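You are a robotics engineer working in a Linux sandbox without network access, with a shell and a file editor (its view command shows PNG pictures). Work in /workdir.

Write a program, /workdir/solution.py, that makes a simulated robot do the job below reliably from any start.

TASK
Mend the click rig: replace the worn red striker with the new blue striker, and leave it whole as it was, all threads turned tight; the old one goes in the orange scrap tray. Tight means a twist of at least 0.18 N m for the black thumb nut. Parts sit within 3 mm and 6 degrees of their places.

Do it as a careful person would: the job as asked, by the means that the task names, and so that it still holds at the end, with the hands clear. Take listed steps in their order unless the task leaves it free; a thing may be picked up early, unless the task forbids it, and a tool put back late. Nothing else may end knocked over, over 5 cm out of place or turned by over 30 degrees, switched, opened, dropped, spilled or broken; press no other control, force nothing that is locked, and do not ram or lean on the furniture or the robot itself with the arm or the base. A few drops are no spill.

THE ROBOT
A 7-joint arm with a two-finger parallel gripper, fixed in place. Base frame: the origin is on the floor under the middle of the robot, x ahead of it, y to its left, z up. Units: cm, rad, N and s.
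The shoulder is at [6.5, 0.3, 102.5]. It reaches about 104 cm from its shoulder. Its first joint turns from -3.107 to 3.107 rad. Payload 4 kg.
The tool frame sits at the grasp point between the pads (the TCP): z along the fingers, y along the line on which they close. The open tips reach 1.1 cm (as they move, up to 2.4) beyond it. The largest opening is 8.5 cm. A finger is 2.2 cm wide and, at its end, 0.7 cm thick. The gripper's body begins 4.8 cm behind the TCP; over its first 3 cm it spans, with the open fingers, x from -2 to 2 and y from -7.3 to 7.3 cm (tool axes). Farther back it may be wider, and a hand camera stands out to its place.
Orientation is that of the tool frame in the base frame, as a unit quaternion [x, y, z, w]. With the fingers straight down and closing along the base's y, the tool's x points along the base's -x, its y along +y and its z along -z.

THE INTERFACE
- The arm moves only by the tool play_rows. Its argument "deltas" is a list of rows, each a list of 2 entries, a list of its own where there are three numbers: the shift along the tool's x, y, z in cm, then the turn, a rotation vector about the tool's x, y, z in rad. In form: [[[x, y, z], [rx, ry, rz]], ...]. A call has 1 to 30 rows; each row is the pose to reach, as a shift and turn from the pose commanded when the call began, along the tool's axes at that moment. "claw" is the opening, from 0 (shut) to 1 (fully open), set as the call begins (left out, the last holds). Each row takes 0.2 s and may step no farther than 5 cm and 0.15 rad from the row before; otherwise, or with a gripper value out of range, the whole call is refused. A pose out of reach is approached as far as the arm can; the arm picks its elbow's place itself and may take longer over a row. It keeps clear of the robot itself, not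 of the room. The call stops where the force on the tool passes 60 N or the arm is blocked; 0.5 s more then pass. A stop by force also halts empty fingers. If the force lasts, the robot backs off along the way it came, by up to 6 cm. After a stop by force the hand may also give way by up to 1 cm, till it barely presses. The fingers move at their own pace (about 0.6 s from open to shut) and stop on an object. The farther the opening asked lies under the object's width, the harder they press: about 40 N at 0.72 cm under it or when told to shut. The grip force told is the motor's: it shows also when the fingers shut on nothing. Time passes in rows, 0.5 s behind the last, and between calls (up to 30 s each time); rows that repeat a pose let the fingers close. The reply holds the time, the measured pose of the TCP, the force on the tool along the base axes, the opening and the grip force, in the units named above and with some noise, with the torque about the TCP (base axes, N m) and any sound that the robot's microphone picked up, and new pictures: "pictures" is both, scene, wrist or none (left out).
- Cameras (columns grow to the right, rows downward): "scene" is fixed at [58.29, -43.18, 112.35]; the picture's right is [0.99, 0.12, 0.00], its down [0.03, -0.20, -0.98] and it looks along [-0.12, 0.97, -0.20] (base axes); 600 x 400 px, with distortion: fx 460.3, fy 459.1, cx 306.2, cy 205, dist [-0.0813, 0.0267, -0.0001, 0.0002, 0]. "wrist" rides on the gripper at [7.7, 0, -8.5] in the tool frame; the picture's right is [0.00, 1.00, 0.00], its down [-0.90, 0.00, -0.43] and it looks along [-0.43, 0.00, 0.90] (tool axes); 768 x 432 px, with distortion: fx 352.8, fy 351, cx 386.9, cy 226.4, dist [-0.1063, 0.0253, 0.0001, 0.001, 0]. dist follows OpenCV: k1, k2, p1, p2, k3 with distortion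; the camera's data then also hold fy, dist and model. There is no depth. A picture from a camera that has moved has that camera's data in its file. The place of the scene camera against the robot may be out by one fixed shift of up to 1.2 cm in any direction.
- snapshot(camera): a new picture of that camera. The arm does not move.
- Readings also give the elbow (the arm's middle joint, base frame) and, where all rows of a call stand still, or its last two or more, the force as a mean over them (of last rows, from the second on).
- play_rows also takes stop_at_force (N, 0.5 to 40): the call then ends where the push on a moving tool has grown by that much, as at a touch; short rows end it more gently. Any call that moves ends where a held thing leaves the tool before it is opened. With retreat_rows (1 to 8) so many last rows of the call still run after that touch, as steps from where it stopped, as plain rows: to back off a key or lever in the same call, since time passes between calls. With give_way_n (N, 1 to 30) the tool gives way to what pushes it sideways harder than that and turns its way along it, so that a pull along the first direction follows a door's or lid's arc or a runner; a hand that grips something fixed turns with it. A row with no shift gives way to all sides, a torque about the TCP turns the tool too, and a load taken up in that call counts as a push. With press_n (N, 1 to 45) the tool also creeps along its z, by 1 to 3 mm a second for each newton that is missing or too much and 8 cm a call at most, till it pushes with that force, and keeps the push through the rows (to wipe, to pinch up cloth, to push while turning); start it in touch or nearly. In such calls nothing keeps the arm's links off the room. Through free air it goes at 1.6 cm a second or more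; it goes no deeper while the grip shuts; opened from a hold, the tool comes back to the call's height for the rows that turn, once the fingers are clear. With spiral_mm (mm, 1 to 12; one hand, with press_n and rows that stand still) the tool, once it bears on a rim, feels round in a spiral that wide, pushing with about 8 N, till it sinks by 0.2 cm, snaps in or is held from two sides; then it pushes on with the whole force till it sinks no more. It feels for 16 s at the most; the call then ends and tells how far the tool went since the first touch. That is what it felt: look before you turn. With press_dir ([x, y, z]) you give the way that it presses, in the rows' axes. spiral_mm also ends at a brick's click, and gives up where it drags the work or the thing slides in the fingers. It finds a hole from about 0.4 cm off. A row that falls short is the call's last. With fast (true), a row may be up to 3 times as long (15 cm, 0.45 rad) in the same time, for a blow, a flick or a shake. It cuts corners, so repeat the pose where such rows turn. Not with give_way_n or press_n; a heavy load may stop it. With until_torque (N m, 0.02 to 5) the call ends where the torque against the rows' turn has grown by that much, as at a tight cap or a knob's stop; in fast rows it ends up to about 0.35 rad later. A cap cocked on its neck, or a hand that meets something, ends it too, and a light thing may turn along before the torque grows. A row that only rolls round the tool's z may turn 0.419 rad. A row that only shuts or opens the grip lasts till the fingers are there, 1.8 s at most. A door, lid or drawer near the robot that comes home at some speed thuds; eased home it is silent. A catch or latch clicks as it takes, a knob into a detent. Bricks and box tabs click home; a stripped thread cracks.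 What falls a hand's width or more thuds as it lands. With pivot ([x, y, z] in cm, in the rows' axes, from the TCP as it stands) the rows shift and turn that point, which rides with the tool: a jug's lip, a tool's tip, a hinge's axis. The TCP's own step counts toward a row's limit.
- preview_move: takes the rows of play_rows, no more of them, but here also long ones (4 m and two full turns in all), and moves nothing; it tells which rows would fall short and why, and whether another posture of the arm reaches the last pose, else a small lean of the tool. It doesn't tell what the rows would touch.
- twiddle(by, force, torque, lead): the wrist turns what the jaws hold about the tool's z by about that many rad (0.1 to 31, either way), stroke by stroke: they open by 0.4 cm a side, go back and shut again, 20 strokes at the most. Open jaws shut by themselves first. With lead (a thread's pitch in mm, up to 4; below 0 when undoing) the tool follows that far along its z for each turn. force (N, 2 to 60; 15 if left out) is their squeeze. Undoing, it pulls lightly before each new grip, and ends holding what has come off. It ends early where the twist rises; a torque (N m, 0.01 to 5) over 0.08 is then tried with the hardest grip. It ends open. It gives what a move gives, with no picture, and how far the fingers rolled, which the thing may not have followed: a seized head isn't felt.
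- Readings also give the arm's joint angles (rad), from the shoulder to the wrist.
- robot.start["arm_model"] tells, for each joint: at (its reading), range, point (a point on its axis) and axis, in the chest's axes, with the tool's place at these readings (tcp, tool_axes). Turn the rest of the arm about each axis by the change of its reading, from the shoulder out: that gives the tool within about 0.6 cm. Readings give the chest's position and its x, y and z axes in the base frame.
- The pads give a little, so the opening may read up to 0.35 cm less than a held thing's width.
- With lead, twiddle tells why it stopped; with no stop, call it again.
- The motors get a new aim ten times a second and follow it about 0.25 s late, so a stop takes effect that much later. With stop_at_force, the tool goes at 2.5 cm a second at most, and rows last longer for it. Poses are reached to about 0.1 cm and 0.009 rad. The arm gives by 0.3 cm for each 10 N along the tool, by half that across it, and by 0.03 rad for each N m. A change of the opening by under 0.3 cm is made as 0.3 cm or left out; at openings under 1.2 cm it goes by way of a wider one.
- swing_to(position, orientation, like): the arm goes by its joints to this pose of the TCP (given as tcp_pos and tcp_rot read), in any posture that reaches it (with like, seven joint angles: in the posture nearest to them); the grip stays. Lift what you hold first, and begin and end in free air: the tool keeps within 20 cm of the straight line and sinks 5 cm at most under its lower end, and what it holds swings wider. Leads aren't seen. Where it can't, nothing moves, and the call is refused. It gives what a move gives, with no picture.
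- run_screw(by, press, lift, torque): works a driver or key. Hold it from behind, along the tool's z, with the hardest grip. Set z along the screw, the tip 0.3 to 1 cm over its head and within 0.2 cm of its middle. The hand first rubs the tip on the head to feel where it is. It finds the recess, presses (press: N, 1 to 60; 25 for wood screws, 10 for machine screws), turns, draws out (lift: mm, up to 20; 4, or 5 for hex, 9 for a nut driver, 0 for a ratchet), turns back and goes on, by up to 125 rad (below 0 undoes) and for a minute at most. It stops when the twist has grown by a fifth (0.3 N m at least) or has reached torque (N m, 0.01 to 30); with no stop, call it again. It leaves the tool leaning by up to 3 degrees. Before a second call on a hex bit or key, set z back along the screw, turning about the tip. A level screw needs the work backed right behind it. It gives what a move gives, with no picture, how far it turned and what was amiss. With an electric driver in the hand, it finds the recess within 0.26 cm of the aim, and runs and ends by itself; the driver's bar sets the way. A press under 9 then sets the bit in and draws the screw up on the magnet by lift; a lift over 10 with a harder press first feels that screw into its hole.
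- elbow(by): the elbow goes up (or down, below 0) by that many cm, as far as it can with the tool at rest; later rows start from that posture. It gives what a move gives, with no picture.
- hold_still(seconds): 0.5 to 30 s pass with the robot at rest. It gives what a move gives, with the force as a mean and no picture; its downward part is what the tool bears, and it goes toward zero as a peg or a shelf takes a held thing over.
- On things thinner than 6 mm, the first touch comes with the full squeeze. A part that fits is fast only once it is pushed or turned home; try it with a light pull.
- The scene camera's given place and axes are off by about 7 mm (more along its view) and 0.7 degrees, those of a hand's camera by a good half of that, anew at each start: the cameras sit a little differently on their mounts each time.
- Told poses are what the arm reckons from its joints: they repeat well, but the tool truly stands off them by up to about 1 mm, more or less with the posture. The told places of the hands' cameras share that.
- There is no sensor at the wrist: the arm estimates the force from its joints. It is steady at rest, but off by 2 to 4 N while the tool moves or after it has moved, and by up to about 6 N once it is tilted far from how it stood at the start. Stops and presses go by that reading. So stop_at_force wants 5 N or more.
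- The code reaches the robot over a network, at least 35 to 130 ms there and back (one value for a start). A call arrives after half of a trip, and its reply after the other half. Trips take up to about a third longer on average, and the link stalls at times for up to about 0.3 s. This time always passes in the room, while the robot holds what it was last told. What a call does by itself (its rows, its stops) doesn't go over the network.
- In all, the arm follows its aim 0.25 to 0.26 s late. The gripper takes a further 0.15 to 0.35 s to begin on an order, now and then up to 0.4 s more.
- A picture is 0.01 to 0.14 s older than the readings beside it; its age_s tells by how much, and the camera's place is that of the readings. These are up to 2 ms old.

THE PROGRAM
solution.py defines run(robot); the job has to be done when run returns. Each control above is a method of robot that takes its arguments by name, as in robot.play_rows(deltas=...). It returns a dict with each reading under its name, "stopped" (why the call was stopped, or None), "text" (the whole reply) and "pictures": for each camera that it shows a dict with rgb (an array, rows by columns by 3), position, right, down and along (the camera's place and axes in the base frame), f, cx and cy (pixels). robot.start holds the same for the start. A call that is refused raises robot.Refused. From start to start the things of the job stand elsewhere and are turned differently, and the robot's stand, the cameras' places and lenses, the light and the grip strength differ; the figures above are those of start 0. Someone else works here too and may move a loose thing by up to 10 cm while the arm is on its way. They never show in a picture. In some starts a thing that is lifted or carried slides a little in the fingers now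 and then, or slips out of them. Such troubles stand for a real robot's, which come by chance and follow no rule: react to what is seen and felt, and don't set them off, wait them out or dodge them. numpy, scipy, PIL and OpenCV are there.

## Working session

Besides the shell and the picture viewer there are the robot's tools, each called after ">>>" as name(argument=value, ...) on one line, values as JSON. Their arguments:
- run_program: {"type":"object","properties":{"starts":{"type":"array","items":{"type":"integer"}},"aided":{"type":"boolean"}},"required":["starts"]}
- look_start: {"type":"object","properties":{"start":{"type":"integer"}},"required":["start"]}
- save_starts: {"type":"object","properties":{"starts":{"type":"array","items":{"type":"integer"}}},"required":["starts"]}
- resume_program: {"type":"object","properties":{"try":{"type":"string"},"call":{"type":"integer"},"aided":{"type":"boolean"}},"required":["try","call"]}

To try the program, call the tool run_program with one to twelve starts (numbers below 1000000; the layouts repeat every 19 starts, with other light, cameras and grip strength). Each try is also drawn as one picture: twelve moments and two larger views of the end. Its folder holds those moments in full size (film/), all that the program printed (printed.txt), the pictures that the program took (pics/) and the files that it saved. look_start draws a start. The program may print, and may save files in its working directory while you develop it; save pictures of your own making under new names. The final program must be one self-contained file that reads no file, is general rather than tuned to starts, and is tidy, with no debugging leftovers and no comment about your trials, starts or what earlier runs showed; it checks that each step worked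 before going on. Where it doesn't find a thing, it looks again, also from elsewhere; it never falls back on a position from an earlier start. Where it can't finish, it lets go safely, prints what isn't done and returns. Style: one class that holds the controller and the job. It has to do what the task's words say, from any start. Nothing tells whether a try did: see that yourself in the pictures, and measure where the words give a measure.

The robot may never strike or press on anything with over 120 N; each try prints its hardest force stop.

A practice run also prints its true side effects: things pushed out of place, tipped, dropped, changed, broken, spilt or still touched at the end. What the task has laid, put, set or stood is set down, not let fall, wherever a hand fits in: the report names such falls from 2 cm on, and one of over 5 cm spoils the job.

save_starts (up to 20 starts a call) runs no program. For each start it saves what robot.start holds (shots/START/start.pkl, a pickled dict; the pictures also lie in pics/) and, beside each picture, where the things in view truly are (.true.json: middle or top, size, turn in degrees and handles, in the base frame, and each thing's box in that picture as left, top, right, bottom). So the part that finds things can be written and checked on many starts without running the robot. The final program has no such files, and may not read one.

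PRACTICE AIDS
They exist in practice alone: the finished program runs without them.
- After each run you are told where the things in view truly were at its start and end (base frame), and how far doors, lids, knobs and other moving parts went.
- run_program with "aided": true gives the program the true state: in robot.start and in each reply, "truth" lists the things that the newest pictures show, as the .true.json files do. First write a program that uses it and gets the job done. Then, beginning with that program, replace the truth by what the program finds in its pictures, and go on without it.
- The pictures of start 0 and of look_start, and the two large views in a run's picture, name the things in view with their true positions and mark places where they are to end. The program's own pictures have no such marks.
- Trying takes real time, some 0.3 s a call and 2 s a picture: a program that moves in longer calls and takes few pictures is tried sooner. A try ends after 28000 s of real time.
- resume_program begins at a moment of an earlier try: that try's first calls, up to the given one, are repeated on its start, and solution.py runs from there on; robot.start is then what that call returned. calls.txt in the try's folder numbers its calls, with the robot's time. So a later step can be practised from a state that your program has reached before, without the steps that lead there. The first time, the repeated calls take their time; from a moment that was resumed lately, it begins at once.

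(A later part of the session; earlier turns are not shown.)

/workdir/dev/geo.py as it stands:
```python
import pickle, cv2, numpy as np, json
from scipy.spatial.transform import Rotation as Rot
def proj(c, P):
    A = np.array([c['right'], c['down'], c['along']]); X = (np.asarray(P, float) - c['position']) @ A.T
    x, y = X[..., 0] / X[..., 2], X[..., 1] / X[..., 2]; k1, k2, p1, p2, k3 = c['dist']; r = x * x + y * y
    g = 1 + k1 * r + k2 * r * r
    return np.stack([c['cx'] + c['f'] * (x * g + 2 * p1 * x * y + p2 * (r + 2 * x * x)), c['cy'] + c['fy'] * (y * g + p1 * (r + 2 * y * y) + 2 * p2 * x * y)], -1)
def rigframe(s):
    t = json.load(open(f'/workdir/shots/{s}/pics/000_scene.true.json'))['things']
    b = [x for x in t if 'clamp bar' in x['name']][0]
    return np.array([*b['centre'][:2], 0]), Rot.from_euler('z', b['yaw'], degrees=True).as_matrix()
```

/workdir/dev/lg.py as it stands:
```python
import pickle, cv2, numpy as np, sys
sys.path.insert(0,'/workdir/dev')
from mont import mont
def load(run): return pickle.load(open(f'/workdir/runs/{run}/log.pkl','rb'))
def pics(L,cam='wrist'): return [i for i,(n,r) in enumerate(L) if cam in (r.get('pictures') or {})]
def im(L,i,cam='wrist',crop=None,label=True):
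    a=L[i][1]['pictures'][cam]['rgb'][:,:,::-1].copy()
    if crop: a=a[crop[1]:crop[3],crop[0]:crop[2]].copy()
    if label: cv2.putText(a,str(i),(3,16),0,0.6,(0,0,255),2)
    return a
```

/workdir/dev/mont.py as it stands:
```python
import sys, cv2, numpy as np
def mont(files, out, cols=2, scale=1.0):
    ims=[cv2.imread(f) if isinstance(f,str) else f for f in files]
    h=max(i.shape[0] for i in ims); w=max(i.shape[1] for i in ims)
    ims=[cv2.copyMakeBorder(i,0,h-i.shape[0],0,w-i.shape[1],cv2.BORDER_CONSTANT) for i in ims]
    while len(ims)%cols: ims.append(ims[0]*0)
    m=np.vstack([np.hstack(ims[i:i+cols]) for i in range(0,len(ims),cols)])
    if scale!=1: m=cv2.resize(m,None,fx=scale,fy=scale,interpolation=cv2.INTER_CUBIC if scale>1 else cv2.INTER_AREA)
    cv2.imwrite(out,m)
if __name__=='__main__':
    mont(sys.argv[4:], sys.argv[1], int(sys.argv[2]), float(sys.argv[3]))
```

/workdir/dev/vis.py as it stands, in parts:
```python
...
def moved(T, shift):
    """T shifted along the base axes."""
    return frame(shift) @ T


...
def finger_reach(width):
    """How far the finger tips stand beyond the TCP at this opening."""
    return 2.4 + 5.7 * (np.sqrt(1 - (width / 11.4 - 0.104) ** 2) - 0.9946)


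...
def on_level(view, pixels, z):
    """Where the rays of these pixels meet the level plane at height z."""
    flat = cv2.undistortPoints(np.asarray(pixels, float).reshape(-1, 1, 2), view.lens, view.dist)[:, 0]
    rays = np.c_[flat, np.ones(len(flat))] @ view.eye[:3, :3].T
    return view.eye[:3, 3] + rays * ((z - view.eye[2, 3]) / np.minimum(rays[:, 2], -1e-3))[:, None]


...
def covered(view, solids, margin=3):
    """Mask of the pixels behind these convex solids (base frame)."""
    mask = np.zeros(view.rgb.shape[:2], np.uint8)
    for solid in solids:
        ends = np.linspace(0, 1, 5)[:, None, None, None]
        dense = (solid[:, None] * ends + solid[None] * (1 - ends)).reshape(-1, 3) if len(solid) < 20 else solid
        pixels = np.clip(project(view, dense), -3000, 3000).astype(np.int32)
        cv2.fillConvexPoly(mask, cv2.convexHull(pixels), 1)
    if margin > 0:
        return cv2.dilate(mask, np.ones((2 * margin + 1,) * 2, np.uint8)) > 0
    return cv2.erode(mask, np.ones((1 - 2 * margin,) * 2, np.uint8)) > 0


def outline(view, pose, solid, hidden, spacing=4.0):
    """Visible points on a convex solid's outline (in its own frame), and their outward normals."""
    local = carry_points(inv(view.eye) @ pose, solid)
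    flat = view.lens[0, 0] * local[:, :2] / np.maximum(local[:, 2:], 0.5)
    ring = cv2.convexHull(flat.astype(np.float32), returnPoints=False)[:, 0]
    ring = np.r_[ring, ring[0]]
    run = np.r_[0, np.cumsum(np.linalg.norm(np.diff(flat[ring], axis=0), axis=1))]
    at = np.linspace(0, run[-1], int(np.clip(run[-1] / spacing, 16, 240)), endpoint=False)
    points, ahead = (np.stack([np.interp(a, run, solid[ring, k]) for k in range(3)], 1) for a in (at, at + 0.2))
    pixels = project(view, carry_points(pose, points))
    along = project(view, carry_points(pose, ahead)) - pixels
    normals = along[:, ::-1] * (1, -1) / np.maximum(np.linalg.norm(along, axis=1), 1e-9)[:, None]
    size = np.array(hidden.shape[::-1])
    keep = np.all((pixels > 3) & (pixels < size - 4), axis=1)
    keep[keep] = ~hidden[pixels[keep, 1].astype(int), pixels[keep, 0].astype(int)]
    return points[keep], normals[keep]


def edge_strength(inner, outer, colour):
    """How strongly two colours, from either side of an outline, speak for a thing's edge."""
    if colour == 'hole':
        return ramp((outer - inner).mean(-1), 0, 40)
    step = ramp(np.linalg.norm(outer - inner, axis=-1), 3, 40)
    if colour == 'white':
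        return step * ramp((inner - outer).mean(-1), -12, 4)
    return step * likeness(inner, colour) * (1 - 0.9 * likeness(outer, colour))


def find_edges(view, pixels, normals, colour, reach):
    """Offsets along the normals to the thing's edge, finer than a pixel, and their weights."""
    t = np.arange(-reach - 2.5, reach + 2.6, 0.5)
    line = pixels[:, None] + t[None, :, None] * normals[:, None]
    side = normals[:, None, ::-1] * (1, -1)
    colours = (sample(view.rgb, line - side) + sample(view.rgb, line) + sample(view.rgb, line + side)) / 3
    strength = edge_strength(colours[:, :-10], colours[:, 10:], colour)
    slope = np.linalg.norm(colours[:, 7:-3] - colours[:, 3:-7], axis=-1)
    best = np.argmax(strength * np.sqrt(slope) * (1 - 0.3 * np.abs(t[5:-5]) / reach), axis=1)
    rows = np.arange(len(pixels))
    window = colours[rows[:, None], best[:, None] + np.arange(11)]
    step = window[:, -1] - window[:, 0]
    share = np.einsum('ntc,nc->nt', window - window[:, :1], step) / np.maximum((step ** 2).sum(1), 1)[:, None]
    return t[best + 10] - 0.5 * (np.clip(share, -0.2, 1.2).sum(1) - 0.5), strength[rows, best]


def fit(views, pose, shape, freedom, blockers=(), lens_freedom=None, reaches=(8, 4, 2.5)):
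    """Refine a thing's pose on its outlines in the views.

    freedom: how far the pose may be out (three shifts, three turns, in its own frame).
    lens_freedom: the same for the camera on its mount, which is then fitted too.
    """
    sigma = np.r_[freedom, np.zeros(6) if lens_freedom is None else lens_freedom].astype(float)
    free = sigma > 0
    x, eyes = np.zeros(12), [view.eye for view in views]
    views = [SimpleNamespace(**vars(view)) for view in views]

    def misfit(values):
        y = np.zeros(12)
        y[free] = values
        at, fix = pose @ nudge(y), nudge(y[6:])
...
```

```bash
cd /workdir && cat > /tmp/m.py <<'E'
import sys; sys.path.insert(0,'/workdir/dev')
from lg import *
from geo import *
import json
S=list(range(100,140))
mont([cv2.imread(f'shots/{s}/pics/000_wrist.png') for s in S],'v/a.png',6,0.4)
for s in list(range(19))+S:
    o,Q=rigframe(s); r=pickle.load(open(f'shots/{s}/start.pkl','rb'))
    t=json.load(open(f'shots/{s}/pics/000_scene.true.json'))['things']
    tray=[Q.T@(np.array(x['top'])-o) for x in t if 'tray' in x['name']]
    red=[Q.T@(np.array(x['centre'])-o) for x in t if 'red' in x['name']]
    sh=Q.T@(np.array([6,0,102.5])-o)
    if s<19 or s>=121: print(s,s%19,o[:2],round(np.degrees(np.arctan2(Q[1,0],Q[0,0]))),'shoulder',sh[:2].round(0),'tray',np.round(tray,1),'red',np.round(red,1)[:,0] if red else None, 'tcp',np.round(Q.T@(r['tcp_pos']-o)))
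E
python3 /tmp/m.py
```

```text
0 0 [53.4 30.1] -45 shoulder [-12. -55.] tray [[-26.    4.   75.4]] red [-1.6] tcp [ 12. -27. 110.]
1 1 [ 54.  -21.5] -90 shoulder [-22. -48.] tray [[-26.    4.   75.4]] red [-1.6] tcp [-16. -12. 119.]
2 2 [53.4 30.1] -45 shoulder [-12. -55.] tray [[-26.    4.   75.4]] red [-1.6] tcp [-34. -26. 118.]
3 3 [ 64.  -21.5] -90 shoulder [-22. -58.] tray [[-26.    4.   75.4]] red [-1.6] tcp [-20. -26. 120.]
4 4 [26.5 59. ] 0 shoulder [-20. -59.] tray [[-26.    4.   75.4]] red [-1.6] tcp [ 11. -40. 116.]Traceback (most recent call last):
  File "/tmp/m.py", line 10, in <module>
    tray=[Q.T@(np.array(x['top'])-o) for x in t if 'tray' in x['name']]
                        ~^^^^^^^
KeyError: 'top'
```

View /workdir/v/a.png

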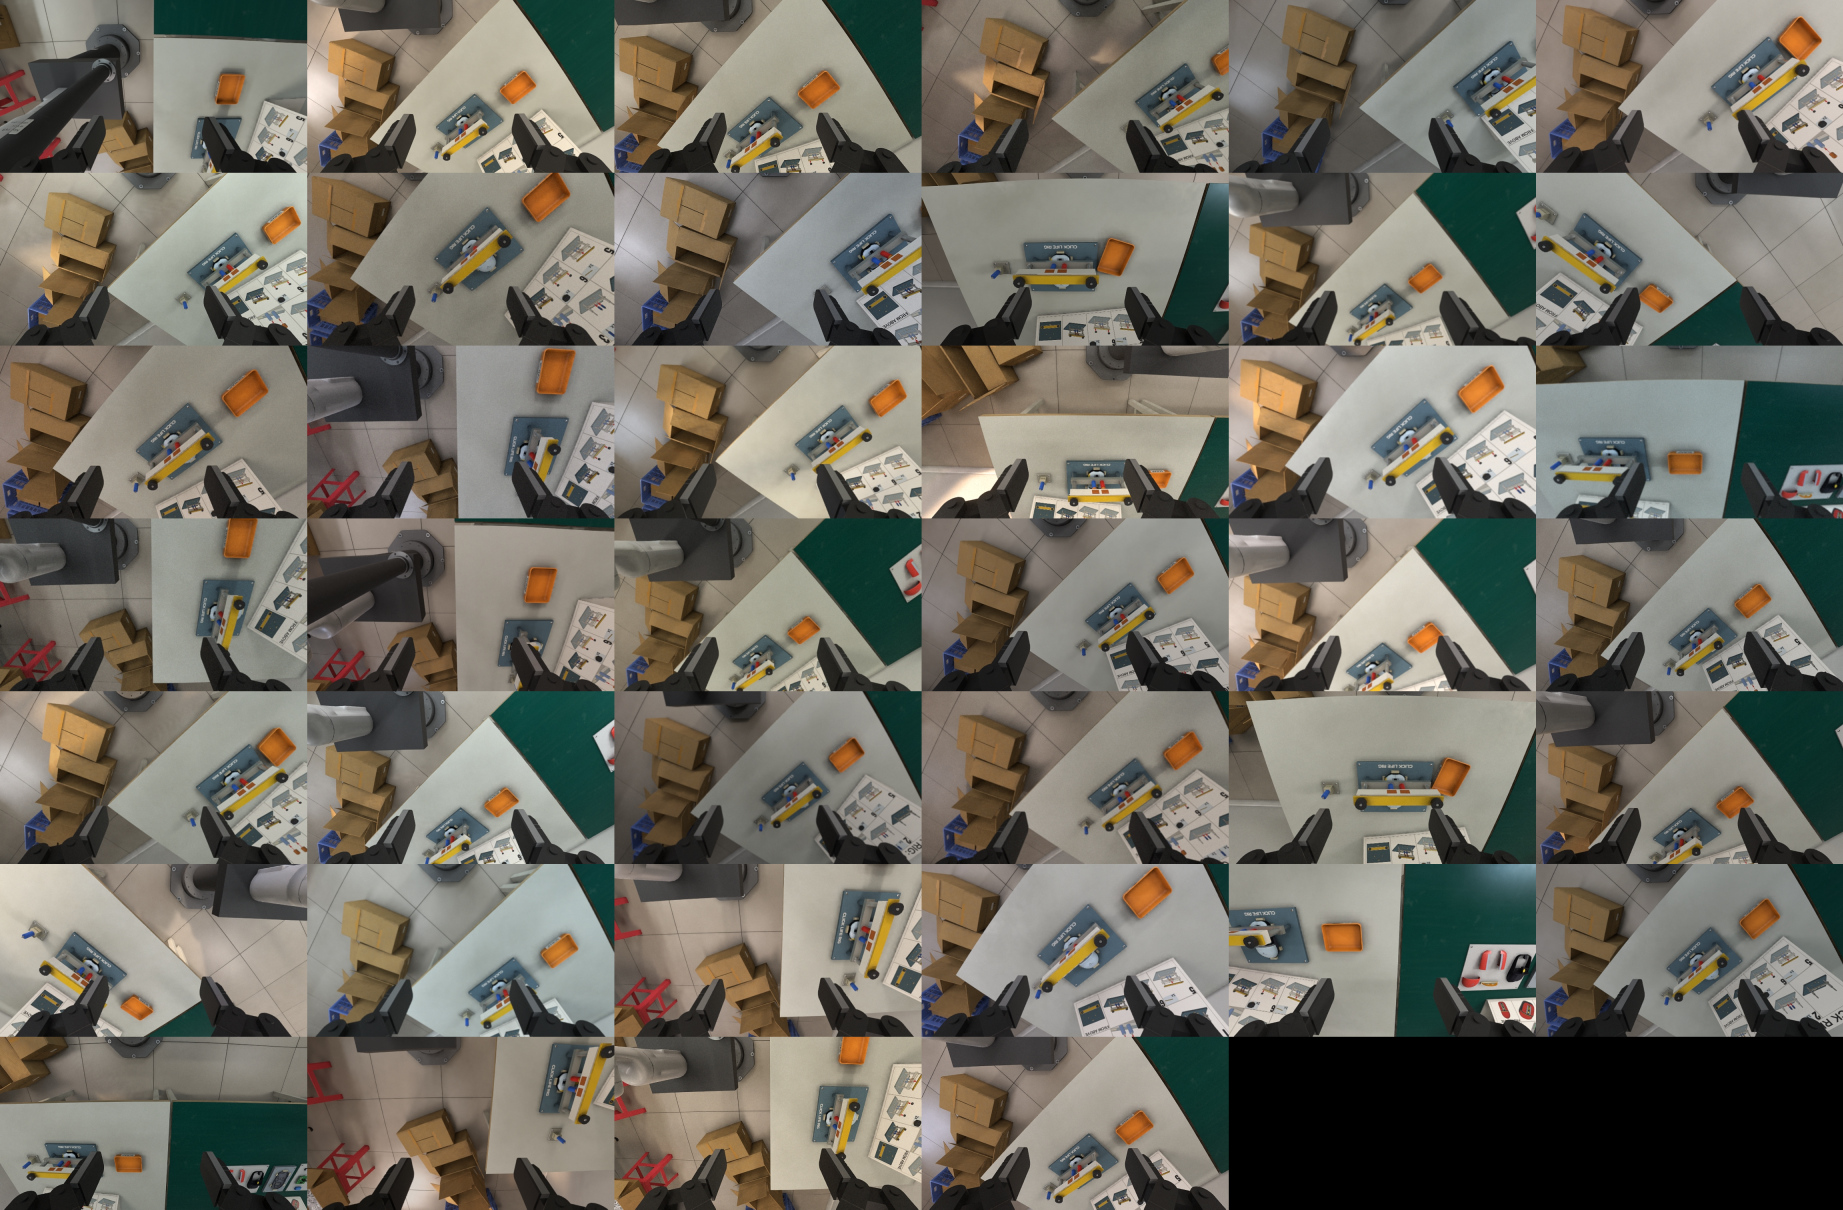

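```bash
mkdir -p /workdir/src && cd /workdir && cat > src/a_vision.py <<'E'
"""Mend the click rig: strip it down, swap the red striker for the spare, and build it up again.

Units are cm, rad, N and s. Poses are 4 x 4 frames in the robot's base frame. The rig's frame
lies on the table under the middle of the clamp bar, x along the bar, y towards the plate's back.
"""
from itertools import combinations, product
from types import SimpleNamespace

import cv2
import numpy as np
from scipy.optimize import least_squares
from scipy.spatial.transform import Rotation


# ---------------------------------------------------------------- frames

def frame(place=(0, 0, 0), turn=(0, 0, 0)):
    """A frame from a place and a rotation vector."""
    T = np.eye(4)
    T[:3, :3] = Rotation.from_rotvec(turn).as_matrix()
    T[:3, 3] = place
    return T


def nudge(six):
    return frame(six[:3], six[3:6])


def spin(angle):
    return frame(turn=(0, 0, angle))


def pitch(angle):
    return frame(turn=(0, angle, 0))


def inv(T):
    return np.linalg.inv(T)


def carry(T, points):
    return np.asarray(points, float) @ T[:3, :3].T + T[:3, 3]


def rotvec(T):
    return Rotation.from_matrix(T[:3, :3]).as_rotvec()


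def heading(T):
    return np.arctan2(T[1, 0], T[0, 0])


def wrap(angle, period=2 * np.pi):
    return (angle + period / 2) % period - period / 2


def moved(T, shift):
    """T shifted along the base axes."""
    return frame(shift) @ T


def raised(T, height):
    return moved(T, (0, 0, height))


def apart(A, B):
    return np.linalg.norm(A[:3, 3] - B[:3, 3])


DOWN = frame(turn=(np.pi, 0, 0))


# ---------------------------------------------------------------- shapes
# A shape lists convex point sets with their colours, the foremost first.
# None marks a piece that only hides others; a 'hole' hides nothing.

def box(x, y, z):
    return np.array(list(product(x, y, z)), float)


def drum(radius, z, x=0.0):
    turn = np.linspace(0, 2 * np.pi, 40, endpoint=False)
    return np.array([(x + radius * np.cos(t), radius * np.sin(t), h) for h in z for t in turn])


def placed(T, shape):
    return [(carry(T, solid), colour) for solid, colour in shape]


def striker_shape(colour):
    return [(drum(0.3, (5.7, 6.6)), None), (drum(0.77, (2.2, 5.7)), colour), (drum(0.3, (0, 2.2)), None)]


def holes(height):
    return [(drum(0.47, [height], x), 'hole') for x in (-STUD_X, STUD_X)]


STUD_X, STRIKER_X = 8.8, 1.6
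STRIKER_Z, BUFFER_Z, BLOCK_Z, BAR_Z, NUT_Z, RIG_TOP = 4.1, 9.8, 11.4, 14.0, 14.62, 16.2
BAR_TOP, SPARE_Z, TRAY_FLOOR = 14.6, 0.7, 0.4

NUT = [(drum(1.355, (0.35, 1.56)), 'black')]
BAR = holes(0.6) + [(box((-10.76, 10.76), (-1.18, 1.18), (0, 0.6)), 'yellow')]
BLOCK = holes(2.6) + [(box((-10.1, 10.1), (-1.6, 1.6), [2.6]), 'white'),
                      (box((-10.1, 10.1), (-1.6, 1.6), (0, 2.6)), None)]
BUFFER = [(drum(0.35, [1.4]), 'hole'), (drum(0.79, (0, 1.4)), 'orange')]
TRAY = [(box((-5.86, 5.86), (-4.37, 4.37), (0, 2.42)), 'orange')]
RIG = (placed(frame((-STUD_X, 0, NUT_Z)), NUT) + placed(frame((STUD_X, 0, NUT_Z)), NUT)
       + placed(frame((0, 0, BAR_Z)), BAR[2:]) + placed(frame((0, 0, BLOCK_Z)), BLOCK[3:])
       + [(box((-10.2, 10.2), (-1.3, 1.3), (1, BLOCK_Z)), None), (box((-12, 12), (-5.5, 13.5), (0, 1)), 'slate')])


def finger_reach(width):
    """How far the finger tips stand beyond the TCP at this opening."""
    return 2.4 + 5.7 * (np.sqrt(1 - (width / 11.4 - 0.104) ** 2) - 0.9946)


def finger_solids(width):
    tip, solids = finger_reach(width), []
    for side in (-1, 1):
        y = side * (width / 2 + np.array([0, 0.8, 1.5, 2.7]))
        solids.append(np.r_[box((-1.15, 1.15), y[:2], [tip]), box((-1.15, 1.15), y[[0, 2]], (tip - 1.2, tip - 4))])
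        solids.append(np.r_[box((-1.5, 1.5), y[[0, 3]], [tip - 3.7]), box((-2, 2), (y[0], side * 7.3), [-4.8])])
    return solids


# ---------------------------------------------------------------- pictures

def balanced(rgb):
    """The picture scaled so that its lighter greys, mostly the table, come out neutral and equally bright."""
    pixels = rgb[::4, ::4].reshape(-1, 3)
    greys = pixels[np.ptp(pixels, axis=1) <= 0.25 * pixels.max(1)]
    if len(greys) < 50:
        return rgb
    level = greys.sum(1)
    low, high = np.percentile(level, (55, 85))
    return rgb * (170 / np.maximum(greys[(level >= low) & (level <= high)].mean(0), 20))


def make_view(picture):
    eye = np.eye(4)
    axes = np.array([picture['right'], picture['down'], picture['along']], float).T
    eye[:3, :3] = Rotation.from_matrix(axes).as_matrix()
    eye[:3, 3] = picture['position']
    lens = np.array([[picture['f'], 0, picture['cx']], [0, picture.get('fy', picture['f']), picture['cy']], [0, 0, 1]])
    rgb = balanced(cv2.GaussianBlur(picture['rgb'].astype(np.float32), (0, 0), 0.6))
    return SimpleNamespace(rgb=rgb, told=eye, eye=eye, lens=lens, hand=[],
                           dist=np.array(picture.get('dist', np.zeros(5)), float))


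def project(view, points, eye=None):
    eye = view.eye if eye is None else eye
    local = (np.asarray(points, float) - eye[:3, 3]) @ eye[:3, :3]
    depth = np.maximum(local[..., 2], 0.5)
    x, y = local[..., 0] / depth, local[..., 1] / depth
    k1, k2, p1, p2, k3 = view.dist
    r = np.minimum(x * x + y * y, 2.5)
    gain = 1 + r * (k1 + r * (k2 + r * k3))
    u = x * gain + 2 * p1 * x * y + p2 * (r + 2 * x * x)
    v = y * gain + 2 * p2 * x * y + p1 * (r + 2 * y * y)
    return np.stack([u * view.lens[0, 0] + view.lens[0, 2], v * view.lens[1, 1] + view.lens[1, 2]], -1)


def on_level(view, pixels, z):
    """Where the rays of these pixels meet the level plane at height z."""
    flat = cv2.undistortPoints(np.asarray(pixels, float).reshape(-1, 1, 2), view.lens, view.dist)[:, 0]
    rays = np.c_[flat, np.ones(len(flat))] @ view.eye[:3, :3].T
    return view.eye[:3, 3] + rays * ((z - view.eye[2, 3]) / np.minimum(rays[:, 2], -1e-3))[:, None]


def sample(image, pixels):
    grid = pixels.reshape(len(pixels), -1, 2).astype(np.float32)
    values = cv2.remap(image, grid[..., 0], grid[..., 1], cv2.INTER_LINEAR, borderMode=cv2.BORDER_REPLICATE)
    return values.reshape(pixels.shape[:-1] + image.shape[2:])


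def ramp(value, low, high):
    return np.clip((value - low) / (high - low), 0, 1)


def likeness(rgb, colour):
    """How well balanced pixels fit a colour's name, from 0 to 1."""
    r, g, b = rgb[..., 0], rgb[..., 1], rgb[..., 2]
    top = np.maximum(np.maximum(r, g), b) + 6
    warm, hue = ramp((r - b) / top, 0.4, 0.58), (g - b) / np.maximum(r - b, 1)
    if colour == 'yellow':
        return warm * ramp(hue, 0.56, 0.66)
    if colour == 'orange':
        return warm * ramp(hue, 0.13, 0.22) * ramp(hue, 0.62, 0.53)
    if colour == 'red':
        return warm * ramp(hue, 0.2, 0.1)
    if colour == 'blue':
        return ramp((b - r) / top, 0.4, 0.55) * ramp((b - g) / top, 0.28, 0.4)
    if colour == 'slate':
        return ramp((b - r) / top, 0.1, 0.22) * ramp((b - g) / top, 0.36, 0.27) * ramp(top, 190, 160)
    return ramp(top, 110, 80) * ramp((top - np.minimum(np.minimum(r, g), b)) / top, 0.5, 0.35)


def covered(view, solids, margin=3):
    """Mask of the pixels behind these convex solids (base frame)."""
    mask = np.zeros(view.rgb.shape[:2], np.uint8)
    for solid in solids:
        ends = np.linspace(0, 1, 5)[:, None, None, None]
        dense = (solid[:, None] * ends + solid[None] * (1 - ends)).reshape(-1, 3) if len(solid) < 20 else solid
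        pixels = np.clip(project(view, dense), -3000, 3000).astype(np.int32)
        cv2.fillConvexPoly(mask, cv2.convexHull(pixels), 1)
    return cv2.dilate(mask, np.ones((2 * margin + 1,) * 2, np.uint8)) > 0


def patches(mask, least):
    """The pixels (column, row) of each connected patch of a mask, the largest first."""
    count, labels, stats, _ = cv2.connectedComponentsWithStats(mask.astype(np.uint8))
    order = [k for k in 1 + np.argsort(-stats[1:, 4]) if stats[k, 4] >= least]
    return [np.argwhere(labels == k)[:, ::-1] for k in order[:40]]


def colour_patches(view, colour, least=20):
    return patches((likeness(view.rgb, colour) > 0.5) & ~covered(view, view.hand), least)


def span(points):
    """Middle, heading and length of a longish cloud of points on a level."""
    middle = points.mean(0)
    axis = np.linalg.svd(points[:, :2] - middle[:2], full_matrices=False)[2][0]
    along = (points[:, :2] - middle[:2]) @ axis
    middle[:2] += axis * (along.max() + along.min()) / 2
    return middle, np.arctan2(axis[1], axis[0]), np.ptp(along)


def outline(view, pose, solid, hidden, spacing=4.0):
    """Visible points on a convex solid's outline (in its own frame), and their outward normals."""
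    local = carry(inv(view.eye) @ pose, solid)
    flat = view.lens[0, 0] * local[:, :2] / np.maximum(local[:, 2:], 0.5)
    ring = cv2.convexHull(flat.astype(np.float32), returnPoints=False)[:, 0]
    ring = np.r_[ring, ring[0]]
    run = np.r_[0, np.cumsum(np.linalg.norm(np.diff(flat[ring], axis=0), axis=1))]
    at = np.linspace(0, run[-1], int(np.clip(run[-1] / spacing, 16, 240)), endpoint=False)
    points, ahead = (np.stack([np.interp(a, run, solid[ring, k]) for k in range(3)], 1) for a in (at, at + 0.2))
    pixels = project(view, carry(pose, points))
    along = project(view, carry(pose, ahead)) - pixels
    normals = along[:, ::-1] * (1, -1) / np.maximum(np.linalg.norm(along, axis=1), 1e-9)[:, None]
    keep = np.all((pixels > 3) & (pixels < np.array(hidden.shape[::-1]) - 4), axis=1)
    keep[keep] = ~hidden[pixels[keep, 1].astype(int), pixels[keep, 0].astype(int)]
    return points[keep], normals[keep]


def outlines(view, pose, shape, blockers=()):
    """Points, normals and colour of each visible outline of a shape."""
    hidden, found = covered(view, list(view.hand) + list(blockers)), []
    for solid, colour in shape:
        if colour:
            found.append((*outline(view, pose, solid, hidden), colour))
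        if colour != 'hole':
            hidden = hidden | covered(view, [carry(pose, solid)])
    return [entry for entry in found if len(entry[0])]


def edge_strength(inner, outer, colour):
    """How strongly two colours, from either side of an outline, speak for a thing's edge."""
    if colour == 'hole':
        return ramp((outer - inner).mean(-1), 0, 40)
    step = ramp(np.linalg.norm(outer - inner, axis=-1), 3, 40)
    if colour == 'white':
        return step * ramp((inner - outer).mean(-1), -12, 4)
    return step * likeness(inner, colour) * (1 - 0.9 * likeness(outer, colour))


def find_edges(view, pixels, normals, colour, reach):
    """Offsets along the normals to the thing's edge, finer than a pixel, and their weights."""
    t = np.arange(-reach - 2.5, reach + 2.6, 0.5)
    line = pixels[:, None] + t[None, :, None] * normals[:, None]
    side = normals[:, None, ::-1] * (1, -1)
    colours = (sample(view.rgb, line - side) + sample(view.rgb, line) + sample(view.rgb, line + side)) / 3
    strength = edge_strength(colours[:, :-10], colours[:, 10:], colour)
    slope = np.linalg.norm(colours[:, 7:-3] - colours[:, 3:-7], axis=-1)
    best = np.argmax(strength * np.sqrt(slope) * (1 - 0.3 * np.abs(t[5:-5]) / reach), axis=1)
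    rows = np.arange(len(pixels))
    window = colours[rows[:, None], best[:, None] + np.arange(11)]
    step = window[:, -1] - window[:, 0]
    share = np.einsum('ntc,nc->nt', window - window[:, :1], step) / np.maximum((step ** 2).sum(1), 1)[:, None]
    return t[best + 10] - 0.5 * (np.clip(share, -0.2, 1.2).sum(1) - 0.5), strength[rows, best]


def fit(views, pose, shape, freedom, blockers=(), mount_freedom=(0,) * 6, reaches=(8, 4, 2.5)):
    """Refine a thing's pose on its outlines in the views.

    freedom: how far the pose may be out (three shifts, three turns, in its own frame).
    mount_freedom: the same for the camera on its mount, which is then fitted too.
    reaches: how many pixels to either side an edge is sought, round by round.
    """
    sigma = np.r_[freedom, mount_freedom].astype(float)
    free, x, eyes = sigma > 0, np.zeros(12), [view.eye for view in views]
    views = [SimpleNamespace(**vars(view)) for view in views]

    def misfit(values):
        y = np.zeros(12)
        y[free] = values
        at, fix = pose @ nudge(y), nudge(y[6:])
        return np.concatenate([((project(views[k], carry(at, points), eyes[k] @ fix) - goal) * normals).sum(1)
                               for k, points, normals, goal, _ in marks])

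    for reach in reaches:
        at, marks = pose @ nudge(x), []
        for k, view in enumerate(views):
            view.eye = eyes[k] @ nudge(x[6:])
            for points, normals, colour in outlines(view, at, shape, blockers):
                pixels = project(view, carry(at, points))
                offset, weight = find_edges(view, pixels, normals, colour, reach)
                marks.append((k, points, normals, pixels + offset[:, None] * normals, weight))
        if not marks:
            return SimpleNamespace(pose=pose, mount=np.eye(4), match=0.0, count=0)
        weight, scale = np.concatenate([mark[4] for mark in marks]), reach / 4
        for _ in range(4):
            trust = np.sqrt(weight / (1 + (misfit(x[free]) / scale) ** 2))
            x[free] = least_squares(lambda v: np.r_[trust * misfit(v), v / sigma[free]], x[free],
                                    x_scale=sigma[free], method='lm', max_nfev=40).x
    good = (np.abs(misfit(x[free])) < 1.2) & (weight > 0.2)
    return SimpleNamespace(pose=pose @ nudge(x), mount=nudge(x[6:]), match=good.mean(), count=good.sum())


def spot_rig(view):
    """The rig's rough pose from one picture: the yellow bar's length gives its distance, the plate its back."""
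    best, eye = None, view.eye[:3, 3]
    for patch in colour_patches(view, 'yellow', 60)[:5]:
        middle, yaw, length = span(on_level(view, patch, eye[2] - 1))
        middle = eye + (middle - eye) * 22 / length
        if np.hypot(*middle[:2]) > 130:
            continue
        for turn in (yaw, yaw + np.pi):
            guess = frame(middle - (0, 0, BAR_TOP), (0, 0, turn))
            found = fit([view], guess, RIG, (4, 4, 4, 0, 0, 0.15), reaches=(24, 12, 6, 3))
            if found.match > 0.4 and found.count > 60 and (best is None or found.match > best.match):
                best = found
    return best
E
cat > dev/t1.py <<'E'
import sys,pickle,time; sys.path[:0]=['/workdir/dev','/workdir/src']
from a_vision import *
from geo import rigframe
np.set_printoptions(precision=2, suppress=True, linewidth=170)
def rig(s):
    o,Q=rigframe(s%19); T=np.eye(4); T[:3,:3]=Q; T[:3,3]=o+[0,0,75]; return T
if __name__=='__main__':
  for s in list(range(19))+list(range(100,140)):
    r=pickle.load(open(f'/workdir/shots/{s}/start.pkl','rb')); out=f'{s}'
    for cam in ('scene','wrist'):
        v=make_view(r['pictures'][cam]); t=time.time(); f=spot_rig(v)
        if f is None: out+=f' | {cam} NONE'; continue
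        e=inv(rig(s))@f.pose
        out+=f' | {e[:3,3]} {np.degrees(heading(e)):.1f} m{f.match:.2f} n{f.count} {time.time()-t:.1f}s'
    print(out)
E
python3 dev/t1.py
```

```text
0 | [ 2.07 -1.86  0.99] -0.0 m0.90 n129 0.1s | [-0.03 -0.83  0.37] 0.4 m0.91 n233 0.1s
1 | [-1.32 -1.62 -0.07] 0.7 m0.92 n131 0.1s | [-0.41  0.78 -0.32] -0.1 m1.00 n223 0.1s
2 | [-0.08  0.97  1.35] 0.0 m0.92 n119 0.1s | [-0.77 -0.48  0.03] -0.3 m0.98 n131 0.1s
3 | [1.33 0.53 0.24] -0.7 m0.96 n137 0.1s | wrist NONE
4 | [-1.68  0.39  0.13] -0.8 m0.92 n123 0.1s | wrist NONE
5 | [ 0.4   0.53 -0.08] 0.3 m0.88 n114 0.1s | wrist NONE
6 | [-0.13 -0.03  0.98] 0.1 m0.99 n119 0.1s | [ 0.14 -0.66  0.2 ] -0.1 m0.98 n137 0.1s
7 | [-1.61 -0.48 -0.9 ] 0.6 m0.92 n141 0.1s | [-0.43 -0.77  0.54] -0.1 m0.88 n178 0.1s
8 | [-0.2   0.72  0.73] -0.9 m0.99 n133 0.1s | [ 0.26  0.41 -0.41] 0.5 m0.99 n121 0.1s
9 | [-0.28 -0.27 -0.09] -0.0 m0.92 n130 0.1s | [ 0.3  -0.45 -0.02] 0.2 m0.98 n246 0.1s
10 | [1.17 2.17 0.56] -0.1 m0.78 n100 0.1s | [-0.37  0.3   0.31] 0.1 m0.82 n103 0.1s
11 | [ 0.57 -0.42  1.99] -0.2 m0.83 n116 0.1s | [ -2.24  31.59 -24.87] 179.9 m0.41 n62 0.1s
12 | [ 0.61 -0.35  0.54] -0.1 m0.99 n100 0.1s | [-0.66 -0.29 -0.43] -0.3 m0.94 n145 0.1s
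13 | [-0.56 -0.11  1.22] -0.0 m0.93 n106 0.1s | [-0.41 -0.26  0.94] 0.4 m0.94 n179 0.1s
14 | [1.83 2.9  1.79] 0.2 m0.82 n97 0.1s | [ 0.29 -0.79  1.39] -0.3 m0.96 n240 0.1s
15 | [-0.18 -0.84 -0.06] 0.0 m0.91 n128 0.1s | [ -4.59  21.42 -24.34] -180.0 m0.55 n75 0.1s
16 | [-1.52  0.27  1.66] 1.1 m0.76 n98 0.1s | wrist NONE
17 | [0.66 0.52 0.06] -0.5 m0.97 n135 0.1s | wrist NONE
18 | [-1.33 -1.55  0.14] 0.2 m0.87 n116 0.1s | wrist NONE
100 | [-1.07 -0.5   0.02] 0.4 m0.98 n130 0.1s | wrist NONE
101 | [-2.12 -0.75 -0.55] 0.6 m0.82 n83 0.1s | [-0.15 -0.34  0.06] 0.3 m0.97 n176 0.1s
102 | [-0.54 -0.34 -0.84] 0.2 m0.97 n148 0.1s | [ 0.3   0.05 -1.43] -0.2 m0.98 n192 0.1s
103 | [-0.72  0.64  0.18] 0.1 m0.96 n134 0.1s | [0.44 0.77 0.57] -1.1 m0.99 n203 0.1s
104 | [0.71 0.71 1.43] -0.3 m0.78 n106 0.1s | [ -1.25  20.7  -18.45] -180.0 m0.52 n85 0.1s
105 | [0.98 0.45 1.84] -0.4 m0.83 n109 0.1s | [-0.21 -0.15 -0.42] 0.4 m0.91 n238 0.1s
106 | [0.6  0.71 0.66] 0.1 m0.95 n139 0.1s | [ 0.15  0.08 -0.35] 0.3 m0.81 n151 0.1s
107 | [0.79 0.64 0.4 ] 0.2 m0.96 n124 0.1s | [ 0.23  0.04 -0.53] -0.3 m0.99 n272 0.1s
108 | [-0.27  1.01  1.13] -0.4 m0.94 n98 0.1s | [ 0.5   0.51 -0.38] -0.5 m0.95 n206 0.1s
109 | [-0.3  -0.96 -0.11] 0.3 m0.88 n115 0.1s | [-0.38  0.2  -0.4 ] 0.2 m0.98 n249 0.1s
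110 | [ 2.06 -0.07  0.21] -0.7 m0.97 n149 0.1s | [-0.65 -0.19  0.72] 0.0 m0.96 n137 0.1s
111 | [-0.61  0.14  0.88] -0.7 m0.86 n121 0.1s | [0.65 0.42 0.59] 0.6 m0.90 n232 0.1s
112 | [-1.48  0.36 -0.35] -0.3 m0.92 n135 0.1s | [-0.06 -0.22  0.67] 0.1 m0.97 n256 0.1s
113 | [-0.92 -0.54  0.92] 0.4 m0.88 n123 0.1s | [ 1.8  5.1 -6.3] 0.2 m0.41 n84 0.1s
114 | [ 1.33 -0.33  0.69] -0.2 m0.90 n127 0.1s | [ 0.28 -0.34  0.46] -0.2 m0.91 n159 0.1s
115 | [ 0.72 -0.4  -0.65] -0.2 m0.94 n134 0.1s | [ 0.05  0.1  -0.34] -0.0 m0.91 n162 0.1s
116 | [-1.23 -0.04  0.69] 0.2 m0.95 n124 0.1s | [-0.11 -0.67  0.34] -0.0 m0.98 n255 0.1s
117 | [ 0.67 -1.3   1.4 ] -0.6 m0.92 n138 0.1s | [-0.21  0.07 -0.07] 0.0 m0.83 n197 0.1s
118 | [0.37 0.39 0.54] 0.5 m0.90 n99 0.1s | [ 0.44 -0.16  0.47] 0.2 m0.89 n201 0.1s
119 | [0.04 0.25 0.15] 0.1 m0.99 n133 0.1s | wrist NONE
120 | [ 0.75 -0.04  0.78] -0.3 m0.88 n107 0.1s | [ 0.25 -0.59  0.46] -0.3 m1.00 n134 0.1s
121 | [0.85 0.56 1.78] -0.3 m0.90 n131 0.1s | [-0.23 -0.21 -0.06] -0.4 m0.96 n191 0.1s
122 | [ 0.15 -1.46  1.49] -0.9 m0.93 n143 0.1s | wrist NONE
123 | [-0.82 -1.4   0.5 ] -1.0 m0.98 n115 0.1s | [-0.27 -0.05  0.54] 0.5 m0.99 n184 0.1s
124 | [ 0.38 -0.39  0.1 ] -0.2 m0.92 n123 0.1s | [ 0.63  0.35 -0.65] -0.3 m0.96 n207 0.1s
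125 | [-0.17  0.09  0.36] 0.8 m0.88 n128 0.1s | [-0.02 -0.16  0.08] 0.1 m0.98 n131 0.1s
126 | [ 0.34 -1.51  1.32] -0.4 m0.98 n111 0.1s | [ 0.3  -0.28 -0.4 ] -0.2 m0.98 n193 0.1s
127 | [0.27 0.52 1.11] 0.1 m0.81 n113 0.1s | [-0.35  0.3   0.71] 0.0 m0.98 n179 0.1s
128 | [ 0.35 -0.07  1.4 ] 0.1 m0.90 n127 0.1s | [0.36 0.2  0.19] -0.0 m0.96 n257 0.1s
129 | [-0.39  0.    0.69] -0.6 m0.93 n145 0.1s | [ 0.24 -0.44  0.1 ] -0.1 m0.98 n125 0.1s
130 | [0.54 0.81 0.28] 0.1 m0.87 n124 0.1s | [  4.58  20.26 -19.97] 179.7 m0.56 n85 0.1s
131 | [ 0.11 -1.27  0.33] 0.5 m0.93 n134 0.1s | wrist NONE
132 | [ 0.86 -0.01 -0.16] -0.3 m0.94 n130 0.1s | [-0.12  0.18 -0.47] 0.2 m0.87 n229 0.1s
133 | [-0.35 -0.24  0.73] 0.4 m0.87 n138 0.1s | [-0.08 -0.07 -0.27] 0.0 m0.99 n274 0.1s
134 | [ 0.21  0.87 -0.18] 1.1 m0.89 n123 0.1s | wrist NONE
135 | [ 0.64  1.19 -0.23] -0.2 m0.95 n123 0.1s | [ 0.2   0.38 -0.1 ] 0.3 m0.96 n214 0.1s
136 | [-0.77 -0.04  0.75] -0.8 m0.86 n114 0.1s | [ 0.38  0.06 -0.26] -0.0 m0.69 n121 0.1s
137 | [-0.51 -0.24 -0.66] 0.4 m0.97 n135 0.1s | [0.36 0.47 0.74] 0.1 m0.95 n238 0.1s
138 | [-1.22  1.14 -0.07] 0.5 m0.90 n124 0.1s | [-0.43  0.17 -0.37] 0.4 m0.95 n215 0.1s
139 | [-1.2  -1.05  0.01] 0.5 m0.96 n133 0.1s | [-0.13 -0.48 -0.26] -0.7 m0.96 n164 0.1s
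```

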